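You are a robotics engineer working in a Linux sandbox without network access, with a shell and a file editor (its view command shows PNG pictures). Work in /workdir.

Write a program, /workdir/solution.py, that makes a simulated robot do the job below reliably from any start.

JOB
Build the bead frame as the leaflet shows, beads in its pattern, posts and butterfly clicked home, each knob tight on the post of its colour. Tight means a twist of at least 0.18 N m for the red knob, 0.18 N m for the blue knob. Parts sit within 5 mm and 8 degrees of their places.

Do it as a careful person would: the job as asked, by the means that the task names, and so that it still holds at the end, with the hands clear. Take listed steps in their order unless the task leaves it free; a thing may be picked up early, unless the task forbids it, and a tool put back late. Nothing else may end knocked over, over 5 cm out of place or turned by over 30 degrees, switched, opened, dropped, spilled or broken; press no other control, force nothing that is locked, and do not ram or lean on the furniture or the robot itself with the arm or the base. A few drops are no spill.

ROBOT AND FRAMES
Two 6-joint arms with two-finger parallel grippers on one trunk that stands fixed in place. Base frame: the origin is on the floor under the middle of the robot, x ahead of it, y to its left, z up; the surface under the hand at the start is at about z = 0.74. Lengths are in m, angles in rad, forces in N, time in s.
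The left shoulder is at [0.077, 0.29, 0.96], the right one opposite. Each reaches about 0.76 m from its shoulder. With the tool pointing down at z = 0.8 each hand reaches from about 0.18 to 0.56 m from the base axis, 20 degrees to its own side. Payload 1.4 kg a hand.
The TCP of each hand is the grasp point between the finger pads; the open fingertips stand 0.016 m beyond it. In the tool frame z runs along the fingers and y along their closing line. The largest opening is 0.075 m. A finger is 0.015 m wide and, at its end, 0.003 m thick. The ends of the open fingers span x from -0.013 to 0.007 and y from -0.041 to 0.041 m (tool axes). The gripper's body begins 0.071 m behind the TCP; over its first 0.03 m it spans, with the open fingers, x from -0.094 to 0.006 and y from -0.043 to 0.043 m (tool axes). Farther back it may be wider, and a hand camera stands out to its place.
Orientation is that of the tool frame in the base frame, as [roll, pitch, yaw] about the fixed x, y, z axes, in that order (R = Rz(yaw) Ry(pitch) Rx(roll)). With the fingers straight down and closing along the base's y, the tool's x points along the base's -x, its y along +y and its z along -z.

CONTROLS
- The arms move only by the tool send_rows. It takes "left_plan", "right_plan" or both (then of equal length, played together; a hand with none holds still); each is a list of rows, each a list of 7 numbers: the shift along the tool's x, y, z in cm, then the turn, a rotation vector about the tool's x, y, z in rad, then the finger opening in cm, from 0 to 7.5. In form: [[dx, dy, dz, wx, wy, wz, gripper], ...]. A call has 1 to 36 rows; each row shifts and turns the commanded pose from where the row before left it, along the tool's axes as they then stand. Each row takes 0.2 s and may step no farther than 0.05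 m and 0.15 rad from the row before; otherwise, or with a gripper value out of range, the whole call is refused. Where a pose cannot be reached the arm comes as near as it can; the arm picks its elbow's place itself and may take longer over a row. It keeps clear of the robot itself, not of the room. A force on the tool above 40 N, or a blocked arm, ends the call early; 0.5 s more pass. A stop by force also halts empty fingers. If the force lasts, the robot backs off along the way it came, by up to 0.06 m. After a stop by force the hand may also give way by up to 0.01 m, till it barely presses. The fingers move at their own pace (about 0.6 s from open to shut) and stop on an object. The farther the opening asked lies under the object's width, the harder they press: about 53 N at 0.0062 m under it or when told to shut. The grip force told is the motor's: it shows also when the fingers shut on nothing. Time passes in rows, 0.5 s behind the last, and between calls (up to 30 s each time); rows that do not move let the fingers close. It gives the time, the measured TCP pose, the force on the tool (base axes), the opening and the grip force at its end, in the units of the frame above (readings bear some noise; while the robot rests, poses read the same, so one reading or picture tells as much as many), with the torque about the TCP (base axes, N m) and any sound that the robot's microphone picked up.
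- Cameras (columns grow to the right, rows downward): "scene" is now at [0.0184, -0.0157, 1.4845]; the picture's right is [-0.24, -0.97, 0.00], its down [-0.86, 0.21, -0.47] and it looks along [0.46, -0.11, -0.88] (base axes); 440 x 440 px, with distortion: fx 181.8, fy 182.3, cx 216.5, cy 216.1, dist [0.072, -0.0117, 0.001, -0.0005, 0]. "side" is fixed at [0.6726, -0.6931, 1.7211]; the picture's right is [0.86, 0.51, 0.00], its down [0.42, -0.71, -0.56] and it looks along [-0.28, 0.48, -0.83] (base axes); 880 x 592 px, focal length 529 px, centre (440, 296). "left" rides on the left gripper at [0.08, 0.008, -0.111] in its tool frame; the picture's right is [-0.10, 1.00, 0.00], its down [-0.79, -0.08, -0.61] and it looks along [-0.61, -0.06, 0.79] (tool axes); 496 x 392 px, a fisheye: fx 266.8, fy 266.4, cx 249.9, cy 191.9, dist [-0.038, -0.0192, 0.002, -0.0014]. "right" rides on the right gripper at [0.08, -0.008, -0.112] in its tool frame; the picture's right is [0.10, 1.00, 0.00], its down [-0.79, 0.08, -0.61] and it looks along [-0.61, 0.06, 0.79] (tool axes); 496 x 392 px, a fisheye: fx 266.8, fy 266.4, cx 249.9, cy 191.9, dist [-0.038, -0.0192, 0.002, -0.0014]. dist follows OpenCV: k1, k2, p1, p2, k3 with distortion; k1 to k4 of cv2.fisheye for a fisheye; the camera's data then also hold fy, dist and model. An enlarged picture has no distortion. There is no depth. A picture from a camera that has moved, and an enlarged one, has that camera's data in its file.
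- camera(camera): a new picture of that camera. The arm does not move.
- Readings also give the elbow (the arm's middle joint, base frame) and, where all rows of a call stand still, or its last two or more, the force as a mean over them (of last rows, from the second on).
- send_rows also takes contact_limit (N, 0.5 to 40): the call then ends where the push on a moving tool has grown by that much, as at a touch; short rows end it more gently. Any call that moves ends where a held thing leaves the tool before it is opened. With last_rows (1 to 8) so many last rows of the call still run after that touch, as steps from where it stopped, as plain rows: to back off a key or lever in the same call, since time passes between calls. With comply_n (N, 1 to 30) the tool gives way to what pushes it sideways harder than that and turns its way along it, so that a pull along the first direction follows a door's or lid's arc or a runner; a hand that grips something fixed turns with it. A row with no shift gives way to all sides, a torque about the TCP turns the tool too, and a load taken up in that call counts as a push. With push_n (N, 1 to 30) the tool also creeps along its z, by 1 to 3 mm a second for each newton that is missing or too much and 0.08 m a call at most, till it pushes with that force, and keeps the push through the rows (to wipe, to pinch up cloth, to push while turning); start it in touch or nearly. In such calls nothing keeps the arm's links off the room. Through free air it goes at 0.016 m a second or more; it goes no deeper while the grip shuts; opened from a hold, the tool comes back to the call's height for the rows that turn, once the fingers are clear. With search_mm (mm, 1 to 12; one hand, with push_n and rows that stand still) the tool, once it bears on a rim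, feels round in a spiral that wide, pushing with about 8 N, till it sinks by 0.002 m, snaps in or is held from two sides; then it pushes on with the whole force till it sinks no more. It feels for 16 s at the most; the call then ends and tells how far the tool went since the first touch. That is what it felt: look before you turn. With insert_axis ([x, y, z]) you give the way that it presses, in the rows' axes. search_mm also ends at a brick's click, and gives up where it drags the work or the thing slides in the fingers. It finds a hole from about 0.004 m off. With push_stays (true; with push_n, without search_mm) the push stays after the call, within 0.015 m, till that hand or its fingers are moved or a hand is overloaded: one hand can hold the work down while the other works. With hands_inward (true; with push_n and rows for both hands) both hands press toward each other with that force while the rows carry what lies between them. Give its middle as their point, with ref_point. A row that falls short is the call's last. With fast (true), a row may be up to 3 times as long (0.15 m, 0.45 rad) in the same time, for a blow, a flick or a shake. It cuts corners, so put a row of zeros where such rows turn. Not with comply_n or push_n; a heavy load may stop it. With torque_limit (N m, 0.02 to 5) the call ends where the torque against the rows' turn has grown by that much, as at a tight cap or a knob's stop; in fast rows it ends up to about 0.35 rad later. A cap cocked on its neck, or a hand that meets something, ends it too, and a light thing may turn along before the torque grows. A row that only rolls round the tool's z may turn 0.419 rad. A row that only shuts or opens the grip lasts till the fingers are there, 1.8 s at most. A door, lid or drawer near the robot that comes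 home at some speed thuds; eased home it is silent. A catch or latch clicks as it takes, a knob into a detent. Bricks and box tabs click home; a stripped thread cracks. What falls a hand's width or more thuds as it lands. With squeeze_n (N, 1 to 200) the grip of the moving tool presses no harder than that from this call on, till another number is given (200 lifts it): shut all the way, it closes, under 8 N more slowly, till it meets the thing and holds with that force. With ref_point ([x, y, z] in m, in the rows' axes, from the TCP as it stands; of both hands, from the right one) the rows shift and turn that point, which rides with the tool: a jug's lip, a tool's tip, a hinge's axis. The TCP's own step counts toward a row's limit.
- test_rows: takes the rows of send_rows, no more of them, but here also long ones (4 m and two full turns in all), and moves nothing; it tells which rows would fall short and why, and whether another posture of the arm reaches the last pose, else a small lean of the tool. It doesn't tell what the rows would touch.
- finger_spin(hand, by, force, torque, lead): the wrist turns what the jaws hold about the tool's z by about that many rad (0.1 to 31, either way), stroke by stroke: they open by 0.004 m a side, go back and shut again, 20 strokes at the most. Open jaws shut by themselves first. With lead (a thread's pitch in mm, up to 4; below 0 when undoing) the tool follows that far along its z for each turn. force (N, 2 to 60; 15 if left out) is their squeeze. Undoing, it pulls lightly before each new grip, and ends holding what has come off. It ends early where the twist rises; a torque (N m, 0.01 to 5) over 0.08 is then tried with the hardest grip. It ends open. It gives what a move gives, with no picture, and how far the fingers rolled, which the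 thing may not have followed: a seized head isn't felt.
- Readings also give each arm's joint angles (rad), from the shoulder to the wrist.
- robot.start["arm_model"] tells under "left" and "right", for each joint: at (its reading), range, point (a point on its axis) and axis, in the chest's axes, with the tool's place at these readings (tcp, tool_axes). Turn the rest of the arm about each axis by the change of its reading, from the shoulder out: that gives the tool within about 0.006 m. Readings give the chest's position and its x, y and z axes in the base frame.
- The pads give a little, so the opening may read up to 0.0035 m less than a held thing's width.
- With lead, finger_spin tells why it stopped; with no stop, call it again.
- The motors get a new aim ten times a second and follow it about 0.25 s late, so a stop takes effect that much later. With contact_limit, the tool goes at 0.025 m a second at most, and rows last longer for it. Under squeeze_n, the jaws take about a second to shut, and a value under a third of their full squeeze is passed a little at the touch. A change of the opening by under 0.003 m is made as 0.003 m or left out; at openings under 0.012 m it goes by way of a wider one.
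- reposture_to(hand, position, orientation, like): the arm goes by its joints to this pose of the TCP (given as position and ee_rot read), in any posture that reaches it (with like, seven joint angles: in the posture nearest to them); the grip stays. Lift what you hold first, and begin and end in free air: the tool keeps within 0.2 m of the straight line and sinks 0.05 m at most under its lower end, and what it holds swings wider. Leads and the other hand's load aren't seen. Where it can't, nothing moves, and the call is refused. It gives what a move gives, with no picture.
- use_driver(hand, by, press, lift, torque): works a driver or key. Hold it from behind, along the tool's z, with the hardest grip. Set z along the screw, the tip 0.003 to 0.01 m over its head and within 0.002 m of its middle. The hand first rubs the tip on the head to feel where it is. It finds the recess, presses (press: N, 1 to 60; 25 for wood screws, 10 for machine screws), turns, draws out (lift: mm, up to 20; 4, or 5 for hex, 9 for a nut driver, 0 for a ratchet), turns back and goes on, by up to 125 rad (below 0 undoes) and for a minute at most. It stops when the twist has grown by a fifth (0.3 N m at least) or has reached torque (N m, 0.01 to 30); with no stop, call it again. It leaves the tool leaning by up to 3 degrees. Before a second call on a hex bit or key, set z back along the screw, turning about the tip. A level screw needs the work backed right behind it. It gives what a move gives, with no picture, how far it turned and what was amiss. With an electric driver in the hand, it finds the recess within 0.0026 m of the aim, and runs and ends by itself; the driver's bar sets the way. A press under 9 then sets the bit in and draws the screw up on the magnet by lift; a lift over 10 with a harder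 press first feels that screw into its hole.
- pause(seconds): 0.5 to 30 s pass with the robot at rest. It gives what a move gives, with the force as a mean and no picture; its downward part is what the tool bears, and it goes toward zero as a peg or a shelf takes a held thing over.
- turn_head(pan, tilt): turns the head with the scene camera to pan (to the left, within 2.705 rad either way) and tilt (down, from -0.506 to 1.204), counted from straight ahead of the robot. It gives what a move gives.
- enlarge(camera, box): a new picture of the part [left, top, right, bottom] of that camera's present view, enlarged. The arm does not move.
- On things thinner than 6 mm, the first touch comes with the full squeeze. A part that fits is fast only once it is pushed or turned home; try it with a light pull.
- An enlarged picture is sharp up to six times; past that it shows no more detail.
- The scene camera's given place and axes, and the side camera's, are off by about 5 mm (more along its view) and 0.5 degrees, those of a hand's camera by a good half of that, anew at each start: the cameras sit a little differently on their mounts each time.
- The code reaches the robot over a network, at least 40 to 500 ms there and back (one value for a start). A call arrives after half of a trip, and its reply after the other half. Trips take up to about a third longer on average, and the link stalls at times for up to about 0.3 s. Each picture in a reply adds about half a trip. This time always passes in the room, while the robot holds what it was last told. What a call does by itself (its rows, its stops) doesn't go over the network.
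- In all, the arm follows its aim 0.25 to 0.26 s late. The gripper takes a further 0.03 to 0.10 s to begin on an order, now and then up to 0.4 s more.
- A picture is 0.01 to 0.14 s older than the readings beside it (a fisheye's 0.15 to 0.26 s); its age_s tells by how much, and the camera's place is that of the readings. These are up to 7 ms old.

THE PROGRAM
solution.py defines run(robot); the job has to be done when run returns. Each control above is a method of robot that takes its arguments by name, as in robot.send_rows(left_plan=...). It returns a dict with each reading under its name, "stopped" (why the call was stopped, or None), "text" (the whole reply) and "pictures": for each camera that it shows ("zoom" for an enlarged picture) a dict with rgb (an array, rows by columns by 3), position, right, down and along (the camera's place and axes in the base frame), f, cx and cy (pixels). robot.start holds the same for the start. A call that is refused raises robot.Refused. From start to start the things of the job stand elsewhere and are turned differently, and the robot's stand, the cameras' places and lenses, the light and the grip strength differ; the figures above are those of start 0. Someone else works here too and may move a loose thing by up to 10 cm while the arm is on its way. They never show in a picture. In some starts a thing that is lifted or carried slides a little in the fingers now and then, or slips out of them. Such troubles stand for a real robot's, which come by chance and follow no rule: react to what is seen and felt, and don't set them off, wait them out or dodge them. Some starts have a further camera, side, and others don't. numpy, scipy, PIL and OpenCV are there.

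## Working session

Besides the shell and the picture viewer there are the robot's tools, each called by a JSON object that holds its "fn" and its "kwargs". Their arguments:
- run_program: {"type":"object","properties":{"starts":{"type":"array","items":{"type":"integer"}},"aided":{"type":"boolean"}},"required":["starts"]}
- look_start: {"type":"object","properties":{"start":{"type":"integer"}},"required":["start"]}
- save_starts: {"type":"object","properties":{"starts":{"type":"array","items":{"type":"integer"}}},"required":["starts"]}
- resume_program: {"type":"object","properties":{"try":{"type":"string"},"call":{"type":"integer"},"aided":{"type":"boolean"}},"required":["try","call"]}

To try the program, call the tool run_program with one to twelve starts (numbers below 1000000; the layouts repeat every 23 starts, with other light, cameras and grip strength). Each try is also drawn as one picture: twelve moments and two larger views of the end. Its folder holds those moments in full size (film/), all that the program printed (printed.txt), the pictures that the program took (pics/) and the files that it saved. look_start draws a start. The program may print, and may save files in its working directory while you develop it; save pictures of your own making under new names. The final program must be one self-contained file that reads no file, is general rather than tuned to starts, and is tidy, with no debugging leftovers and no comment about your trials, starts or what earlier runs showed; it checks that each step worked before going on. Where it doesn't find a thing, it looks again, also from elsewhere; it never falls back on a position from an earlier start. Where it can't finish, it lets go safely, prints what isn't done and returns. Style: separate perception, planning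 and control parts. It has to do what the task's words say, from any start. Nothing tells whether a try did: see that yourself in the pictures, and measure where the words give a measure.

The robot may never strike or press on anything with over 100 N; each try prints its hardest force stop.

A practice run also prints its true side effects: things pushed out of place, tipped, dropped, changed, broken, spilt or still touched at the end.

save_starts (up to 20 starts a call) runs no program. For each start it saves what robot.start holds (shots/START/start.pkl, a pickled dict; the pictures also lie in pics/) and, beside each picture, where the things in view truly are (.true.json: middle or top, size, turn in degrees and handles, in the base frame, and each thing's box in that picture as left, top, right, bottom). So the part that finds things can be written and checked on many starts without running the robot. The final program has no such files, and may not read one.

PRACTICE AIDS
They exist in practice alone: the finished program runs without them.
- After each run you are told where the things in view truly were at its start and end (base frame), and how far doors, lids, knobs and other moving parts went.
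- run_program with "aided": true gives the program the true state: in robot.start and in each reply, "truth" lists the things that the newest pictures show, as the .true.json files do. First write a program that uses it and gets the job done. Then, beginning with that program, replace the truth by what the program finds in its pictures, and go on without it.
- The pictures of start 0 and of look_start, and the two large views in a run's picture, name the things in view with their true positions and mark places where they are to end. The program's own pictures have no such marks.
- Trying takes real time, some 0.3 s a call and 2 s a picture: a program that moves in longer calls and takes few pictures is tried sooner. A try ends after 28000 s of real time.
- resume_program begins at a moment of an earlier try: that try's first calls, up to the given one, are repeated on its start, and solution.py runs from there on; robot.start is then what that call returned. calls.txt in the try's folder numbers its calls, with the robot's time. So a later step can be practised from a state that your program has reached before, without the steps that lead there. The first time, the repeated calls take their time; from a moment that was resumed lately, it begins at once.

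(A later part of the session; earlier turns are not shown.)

```bash
cd /workdir; cat src/d_vision.py
```

```text
# ======================================================================================
# Perception: colours, and fitting the outlines of known shapes to pictures.
# ======================================================================================

TINTS = {"red": (0, 16, 0.11, 2), "wood": (27, 10, 0.045, 0.33), "yellow": (45, 10.5, 0.16, 2),
         "green": (138, 28, 0.075, 2), "blue": (222, 22, 0.08, 2), "purple": (282, 34, 0.06, 2)}
GREY_PATCH = {"scene": np.s_[300:, 100:340], "left": np.s_[270:380, 150:350], "right": np.s_[270:380, 150:350]}
WIDEST_RAY = 52 * DEG
GLARE = 195


def chroma(rgb):
    r, g, b = np.moveaxis(rgb, -1, 0)
    total = r + g + b + 10
    return (r - (g + b) / 2) / total, 0.866 * (g - b) / total


def tint(rgb, colour):
    """How surely white-balanced pixels have the named colour, from 0 to 1."""
    hue, width, palest, deepest = TINTS[colour]
    x, y = chroma(rgb)
    off = np.abs((np.degrees(np.arctan2(y, x)) - hue + 180) % 360 - 180)
    depth = np.hypot(x, y)
    inside = np.minimum((width - off) / 6, np.minimum(depth - palest, deepest - depth) / 0.04)
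    return np.clip(inside + 0.5, 0, 1)


def white_balance(name, picture):
    """Channel gains that make the robot's own body grey."""
    pixels = picture["rgb"][GREY_PATCH[name]].reshape(-1, 3).astype(np.float32)
    pixels = pixels[(pixels.min(1) > 15) & (pixels.max(1) < 235)]
    return 1 / np.median(pixels / pixels.mean(1, keepdims=True), axis=0)


def given_pose(picture):
    axes = np.c_[picture["right"], picture["down"], picture["along"]]
    return frame(picture["position"], Rotation.from_matrix(axes).as_matrix())


def lens_pixels(picture, points):
    """Where points, in the camera's axes, lie in its full picture."""
    x, y, z = points.T
    radius, k = np.hypot(x, y) + 1e-9, picture["dist"]
    if picture["model"] == "fisheye":
        t = np.minimum(np.arctan2(radius, z), 1.2)
        bent = t * (1 + k[0] * t ** 2 + k[1] * t ** 4 + k[2] * t ** 6 + k[3] * t ** 8)
    else:
        t = np.minimum(radius / np.maximum(z, 1e-3), 1.8)
        bent = t * (1 + k[0] * t ** 2 + k[1] * t ** 4 + k[4] * t ** 6)
    return np.c_[picture["f"] * x * bent / radius + picture["cx"], picture["fy"] * y * bent / radius + picture["cy"]]


class View:
    """A white-balanced picture without distortion. blinds are the robot's bodies that may be in it."""

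    def __init__(self, rgb, focal, middle, pose, blinds=(), valid=None):
        self.rgb = cv2.GaussianBlur(rgb.astype(np.float32), (0, 0), 0.7)
        self.focal, self.middle, self.pose, self.blinds = focal, np.array(middle, float), pose, list(blinds)
        self.size = np.array(rgb.shape[1::-1])
        if valid is None:
            columns, rows = np.meshgrid(*(np.arange(n) - m for n, m in zip(self.size, self.middle)))
            valid = np.hypot(columns, rows) < focal * np.tan(WIDEST_RAY) if self.blinds else np.ones(rgb.shape[:2])
        self.valid = cv2.erode(valid.astype(np.uint8), np.ones((7, 7)), borderValue=0).astype(np.float32)
        self.tints, self.reading = {}, None

    @property
    def eye(self):
        return self.pose[:3, 3]

    @property
    def lens(self):
        return np.array([[self.focal, 0, self.middle[0]], [0, self.focal, self.middle[1]], [0, 0, 1]])

    def local(self, points):
        return (points - self.eye) @ self.pose[:3, :3]

    def pixels(self, points):
        local = self.local(points)
        return local[..., :2] / np.maximum(local[..., 2:], 0.005) * self.focal + self.middle

    def tint(self, colour):
        if colour not in self.tints:
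            self.tints[colour] = tint(self.rgb, colour)
        return self.tints[colour]

    def silhouette(self, pose, solid):
        return cv2.convexHull(self.pixels(apply(pose, solid.corners)).astype(np.float32))[:, 0]

    def slopes(self, points, origin):
        """The derivatives of the points' pixels by a nudge about the origin: points x 2 x 6."""
        local = self.local(points)
        rows = (np.eye(3)[:2] - local[:, :2, None] / local[:, None, 2:] * Z) * self.focal / local[:, None, 2:]
        rows = rows @ self.pose[:3, :3].T
        return np.concatenate([rows, np.cross((points - origin)[:, None], rows)], -1)

    def near(self, bodies, points, pad):
        """Those of the bodies that overlap the points in this picture."""
        pixels = self.pixels(points)
        low, high = pixels.min(0) - pad, pixels.max(0) + pad
        boxes = [self.pixels(apply(pose, solid.bounds)) for pose, solid in bodies]
        return [body for body, box in zip(bodies, boxes) if (box.max(0) > low).all() and (box.min(0) < high).all()]


def sample(image, pixels):
    pixels = np.atleast_2d(pixels).astype(np.float32)
    if pixels.size == 0:
        return np.zeros(pixels.shape[:-1] + image.shape[2:], np.float32)
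    grid = pixels if pixels.ndim == 3 else pixels[None]
    values = cv2.remap(image, grid[..., 0], grid[..., 1], cv2.INTER_LINEAR)
    return values if pixels.ndim == 3 else values[0]


def hidden(eye, points, bodies, grow=0.0):
    covered = np.zeros(len(points), bool)
    for pose, solid in bodies:
        back = inverse(pose)
        covered |= solid.hides(apply(back, eye), apply(back, points), grow)
    return covered


def stitch(views, axes, focal, middle, size):
    """Joins views from one place into a single view with the given axes and lens."""
    joined = View(np.zeros((8, 8, 3)), focal, middle, frame(views[0].eye, axes))
    rgb, best = np.zeros(size[::-1] + (3,), np.float32), np.zeros(size[::-1], np.float32)
    for view in views:
        warp = joined.lens @ axes.T @ view.pose[:3, :3] @ np.linalg.inv(view.lens)
        inset = cv2.distanceTransform(view.valid.astype(np.uint8), cv2.DIST_L1, 3)
        tile, weight = cv2.warpPerspective(view.rgb, warp, size), cv2.warpPerspective(inset, warp, size)
        shared = (weight > 1) & (best > 1)
        if shared.sum() > 200:
            tile *= np.median(rgb[shared].sum(1) / (tile[shared].sum(1) + 1))
        better = weight > best
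        rgb[better], best[better] = tile[better], weight[better]
    return View(rgb, focal, middle, joined.pose, views[0].blinds, best > 1)


def spread(pose, shifts, turns, axes=np.eye(3), pivot=None):
    """The nudges of one standard deviation, as columns: along and about the axes through the pivot."""
    arm = np.zeros(3) if pivot is None else pose[:3, 3] - pivot
    return np.block([[axes * shifts, np.cross(axes.T, arm).T * turns], [np.zeros((3, 3)), axes * turns]])


def outline(view, bodies, others):
    """Visible points on the outlines of the coloured bodies: places, pixels, outward normals, colours."""
    found = []
    for pose, solid in bodies:
        corners = apply(pose, solid.corners)
        depth = view.local(corners)[:, 2]
        if solid.colour is None or depth.min() < 0.01:
            continue
        pixels = view.pixels(corners)
        ring = cv2.convexHull(pixels.astype(np.float32), returnPoints=False)[:, 0]
        a, b = ring, np.roll(ring, -1)
        sides = pixels[b] - pixels[a]
        ends = np.cumsum(np.linalg.norm(sides, axis=1))
        places = np.linspace(0, ends[-1], int(np.clip(ends[-1] / 5, 40, 400)), endpoint=False) + 0.5
        i = np.minimum(np.searchsorted(ends, places), len(ring) - 1)
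        t = 1 - (ends[i] - places) / np.linalg.norm(sides[i], axis=1)
        t = (t * depth[a[i]] / (t * depth[a[i]] + (1 - t) * depth[b[i]]))[:, None]
        points = corners[a[i]] * (1 - t) + corners[b[i]] * t
        own = [body for body in bodies if body[1] is not solid or body[0] is not pose]
        alike = [body for body in own + others if body[1].colour == solid.colour]
        clear = sample(view.valid, view.pixels(points)) > 0.99
        nearer = points + unit(view.eye - points) * 0.002 * (solid.colour == "dark")
        clear &= ~hidden(view.eye, nearer, own, 0.0003) & ~hidden(view.eye, points, others, 0.001)
        clear &= ~hidden(view.eye, view.eye + 4 * (points - view.eye), alike, 0.001)
        normals = unit(np.c_[sides[i, 1], -sides[i, 0]])
        found.append((points[clear], normals[clear], np.full(clear.sum(), solid.colour)))
    if not found:
        return np.zeros((0, 3)), np.zeros((0, 2)), np.zeros((0, 2)), np.zeros(0, str)
    points, normals, colours = (np.concatenate(column) for column in zip(*found))
    return points, view.pixels(points), normals, colours


def nearest_edges(view, pixels, normals, colours, reach):
    """How far along each normal the colour ends at an edge (nan where there is none), and where glare spoils it."""
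    span = int(2 * reach) + 1
    steps = np.arange(-span - 3, span + 4.0)
    strips = sample(view.rgb, pixels[:, None] + normals[:, None] * steps[:, None])
    light = strips.mean(2)
    inside = np.clip(2 - 2.7 * light / (light.max(1, keepdims=True) + 1), 0, 1)
    for colour in set(colours) - {"dark"}:
        inside[colours == colour] = tint(strips[colours == colour], colour)
    contrast = np.linalg.norm(strips[:, 2:] - strips[:, :-2], axis=2)[:, 1:-1]
    merit = np.minimum(contrast[:, 1:-1], 40) * np.clip(inside[:, :-6] - inside[:, 6:], 0, 1)
    steps, row = steps[3:-3], np.arange(len(pixels))
    j = np.argmax(merit * np.exp(-(steps / (2 * reach)) ** 2), 1)
    good = merit[row, j] > 4
    for _ in range(2):
        j = np.clip(j + np.argmax(contrast[row[:, None], j[:, None] + np.arange(3)], 1) - 1, 0, len(steps) - 1)
    before, peak, after = contrast[row[:, None], j[:, None] + np.arange(3)].T
    offsets = steps[j] + np.clip(0.5 * (before - after) / np.minimum(before - 2 * peak + after, -1e-3), -1, 1)
    light = light[row[:, None], j[:, None] + np.array([0, 3, 5, 6])]
    glare = (light[:, 1:].max(1) > np.maximum(GLARE, 1.15 * light[:, 0])) & (colours != "dark")
    return np.where(good & ~glare, offsets, np.nan), glare


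class Fit:
    """A fitted pose. support is the share of the visible outline that lies on edges."""

    def __init__(self, pose, support, seen, information):
        self.pose, self.support, self.seen, self.information = pose, support, seen, information


def fit_outline(views, solids, pose, doubt, others=(), reach=6.0, start=None):
    """Refines the pose of solids that is known to within doubt (see spread), from their edges in the views.

    One more unknown for each view lets the whole outline swell or shrink a little, as blur and shading make it.
    """
    prior, pose = pose, pose if start is None else start
    amount = np.r_[np.linalg.lstsq(doubt, difference(pose, prior), rcond=None)[0], np.zeros(len(views))]
    corners = apply(pose, np.vstack([solid.bounds for solid in solids]))
    blockers = [view.near(list(others) + view.blinds, corners, 3 * reach) for view in views]
    for reach in [reach * 0.6 ** i for i in range(12) if reach * 0.6 ** i > 1.6] + [1.5, 1.2]:
        rows, seen = [np.zeros((0, len(amount) + 3))], 0
        for k, view in enumerate(views):
            points, pixels, normals, colours = outline(view, [(pose, solid) for solid in solids], blockers[k])
            if len(points) >= 6:
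                scale = view.focal / view.local(points)[:, 2].mean()
                swell = np.hypot(0.25, 0.00012 * scale) * np.eye(len(views))[k]
                offsets, glare = nearest_edges(view, pixels + normals * (swell @ amount[6:]), normals, colours, reach)
                slopes = np.einsum("ni,nij->nj", normals, view.slopes(points, pose[:3, 3]))
                found, seen = ~np.isnan(offsets), seen + len(points) - 0.8 * glare.sum()
                constant = np.r_[swell, scale, min(1, 20 / max(found.sum(), 1))]
                rows.append(np.c_[slopes, np.tile(constant, (len(points), 1)), offsets][found])
        rows = np.vstack(rows)
        if len(rows) < 6:
            return Fit(pose, 0.0, seen, np.zeros((6, 6)))
        slopes, (scales, shares, offsets) = rows[:, :-3], rows[:, -3:].T
        effects, step = np.c_[slopes[:, :6] @ doubt, slopes[:, 6:]], np.zeros(len(amount))
        trust = shares / ((0.25 * reach) ** 2 + (0.0001 * scales) ** 2)
        for i in range(6):
            errors = offsets - effects @ step
            weights = trust / (1 + (errors / (reach * max(0.5, 2 - i / 2) + 0.0001 * scales)) ** 2) ** 2
            normal = effects.T @ (effects * weights[:, None]) + np.eye(len(amount))
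            step = np.linalg.solve(normal, effects.T @ (weights * offsets) - amount)
        amount = amount + step
        pose = nudged(prior, doubt @ amount[:6])
    whole = slopes.T @ (slopes * weights[:, None])
    information = whole[:6, :6] - whole[:6, 6:] @ np.linalg.solve(whole[6:, 6:] + np.eye(len(views)), whole[6:, :6])
    support = (np.abs(errors) < 1.0 + 0.0004 * scales).sum() / seen - 0.1 * max(0, np.abs(amount[6:]).max() - 3)
    return Fit(pose, support, seen, information)


def paint(size, polygon, value, image=None):
    image = np.zeros(tuple(size[::-1]), np.float32) if image is None else image
    return cv2.fillConvexPoly(image, np.round(np.clip(polygon, -9000, 9000) * 8).astype(np.int32), value, cv2.LINE_8, 3)


def rough_match(view, solids, pose, doubt, others=()):
    """The pose, shifted within its doubt to where the colours in the picture suit it best."""
    corners = apply(pose, np.vstack([solid.corners for solid in solids]))
    slopes = view.slopes(corners.mean(0)[None], pose[:3, 3])[0] @ doubt
    scale, cover = 160 / view.size.max(), slopes @ slopes.T
    size = np.ceil(view.size * scale).astype(int)
    pad = int(np.clip(3.5 * np.sqrt(cover.trace()) * scale, 3, 70))
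    known = cv2.resize(view.valid, tuple(size), interpolation=cv2.INTER_AREA)
    for body in view.blinds:
        paint(size, view.silhouette(*body) * scale, 0, known)
    masks = {}
    for solid in solids:
        if solid.colour in TINTS:
            masks[solid.colour] = paint(size, view.silhouette(pose, solid) * scale, 1, masks.get(solid.colour))
    whole = np.max(list(masks.values()), axis=0)
    merit = 0
    for colour, mask in masks.items():
        evidence = cv2.resize(view.tint(colour), tuple(size), interpolation=cv2.INTER_AREA) - 0.4
        for other in others:
            if other[1].colour == colour:
                paint(size, view.silhouette(*other) * scale, 0, evidence)
        rim = cv2.dilate(mask, np.ones((7, 7))) * (1 - whole)
        merit = merit + cv2.matchTemplate(np.pad(evidence * known, pad), mask - rim, cv2.TM_CCORR)
    moves = np.stack(np.meshgrid(*[np.arange(-pad, pad + 1)] * 2), -1) / scale
    oddness = np.einsum("abi,ij,abj->ab", moves, np.linalg.inv(cover + np.eye(2)), moves)
    best = np.unravel_index(np.argmax(merit / max(whole.sum(), 1) - 0.004 * oddness), merit.shape)
    return nudged(pose, doubt @ slopes.T @ np.linalg.solve(cover + np.eye(2), moves[best]))


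def locate(view, solids, pose, doubt, others=(), turns=(0,)):
    """The best fit within the doubt: from the pose itself or its rough match, also turned about its z."""
    reach = np.clip(0.003 * view.focal / np.linalg.norm(pose[:3, 3] - view.eye), 6, 16)
    best = None
    for start, angle in itertools.product((rough_match(view, solids, pose, doubt, others), pose), turns):
        fit = fit_outline([view], solids, pose @ turn(Z * angle), doubt, others, reach, start @ turn(Z * angle))
        best = fit if best is None or fit.support > best.support else best
        if best.support > 0.85:
            break
    return best


def colour_match(view, thing, others=()):
    """The share of the thing's visible face that has its colour, and the share of it that is visible."""
    right = visible = total = 0
    blockers = view.near(list(others) + view.blinds, apply(thing.pose, thing.shape.corners), 2)
    for solid in thing.shape.solids:
        if solid.colour:
            blend = np.random.default_rng(0).dirichlet(np.full(8, 0.6), 300) @ solid.bounds
            points = apply(thing.pose, blend[solid.distance(blend) < -0.001])
            own = [(thing.pose, other) for other in thing.shape.solids if other.colour != solid.colour]
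            pixels = view.pixels(points)
            clear = (sample(view.valid, pixels) > 0.99) & ~hidden(view.eye, points, blockers + own, 0.0005)
            size = np.ptp(solid.bounds, axis=0).prod() ** (2 / 3) / len(points)
            right += size * tint(sample(view.rgb, pixels[clear]), solid.colour).sum()
            visible, total = visible + size * clear.sum(), total + size * len(points)
    return right / max(visible, 1e-9), visible / total


def hole_match(view, thing, others=()):
    """From -1 to 1: whether the holes that face the camera show dark; 0 if none can be seen."""
    votes = []
    ring = np.linspace(0, 2 * np.pi, 10, endpoint=False)
    for centre, axis, radius in thing.shape.holes:
        u = unit(np.cross(axis, (1, 2, 3)))
        circle = np.outer(np.cos(ring), u) + np.outer(np.sin(ring), np.cross(axis, u))
        inner, outer = (apply(thing.pose, centre + circle * r) for r in (0.45 * radius, 1.3 * radius + 0.003))
        facing = unit(view.eye - inner[0]) @ thing.pose[:3, :3] @ axis
        clear = (sample(view.valid, view.pixels(inner)) > 0.99) & ~hidden(view.eye, inner, list(others) + view.blinds)
        if facing > 0.3 and clear.mean() > 0.5:
            dark, light = (np.median(sample(view.rgb, view.pixels(p[clear])).sum(1)) for p in (inner, outer))
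            votes.append(np.clip((0.75 - dark / (light + 1)) / 0.2, -1, 1))
    return np.mean(votes) if votes else 0.0


class Calibration:
    """Finds the errors of both arms and of the head camera from their views of the base."""

    HEAD_DOUBT = np.r_[0.005, 0.005, 0.008, [0.009] * 3]

    def __init__(self, models):
        self.models, self.head_error = models, np.zeros(6)
        self.places, self.sightings = [], []

    def new_place(self, pose):
        self.places.append(np.r_[pose[:2, 3], heading(pose)])

    def camera_pose(self, name, reading):
        """The true pose of a camera; the reading is an arm's joint angles, or the head camera's given pose."""
        if name == "scene":
            return nudged(reading, self.head_error)
        model = self.models[name]
        return model.tool(model.true_joints(reading)) @ model.mount

    def add(self, name, view, fit):
        play = spread(fit.pose, [0.0006] * 3, [0.002] * 3, pivot=view.eye) * (0.3 if name == "scene" else 1)
        noise = np.linalg.inv(fit.information + np.diag([1e3] * 3 + [10] * 3)) + play @ play.T
        weight = np.linalg.inv(np.linalg.cholesky(noise))
        self.sightings.append((name, view.reading, inverse(view.pose) @ fit.pose, weight, len(self.places) - 1))

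    def solve(self):
        """Updates the errors, and returns the base's pose at its newest place."""
        size = len(ArmModel.DOUBT)

        def misses(x):
            for i, model in enumerate(self.models.values()):
                model.set_errors(ArmModel.EXPECTED + ArmModel.DOUBT * x[i * size:(i + 1) * size])
            self.head_error = self.HEAD_DOUBT * x[2 * size:2 * size + 6]
            self.places = list(places + 0.03 * x[2 * size + 6:].reshape(-1, 3))
            errors = np.array([weight @ difference(self.camera_pose(name, reading) @ seen, flat(*self.places[place]))
                               for name, reading, seen, weight, place in self.sightings])
            return np.r_[(errors / (1 + (errors ** 2).sum(1, keepdims=True) / 30) ** 0.25).ravel(), x]

        places = np.array(self.places)
        start = [(model.errors - ArmModel.EXPECTED) / ArmModel.DOUBT for model in self.models.values()]
        start = np.r_[np.concatenate(start), self.head_error / self.HEAD_DOUBT, np.zeros(places.size)]
        misses(least_squares(misses, start, max_nfev=10).x)
        return flat(*self.places[-1])
```

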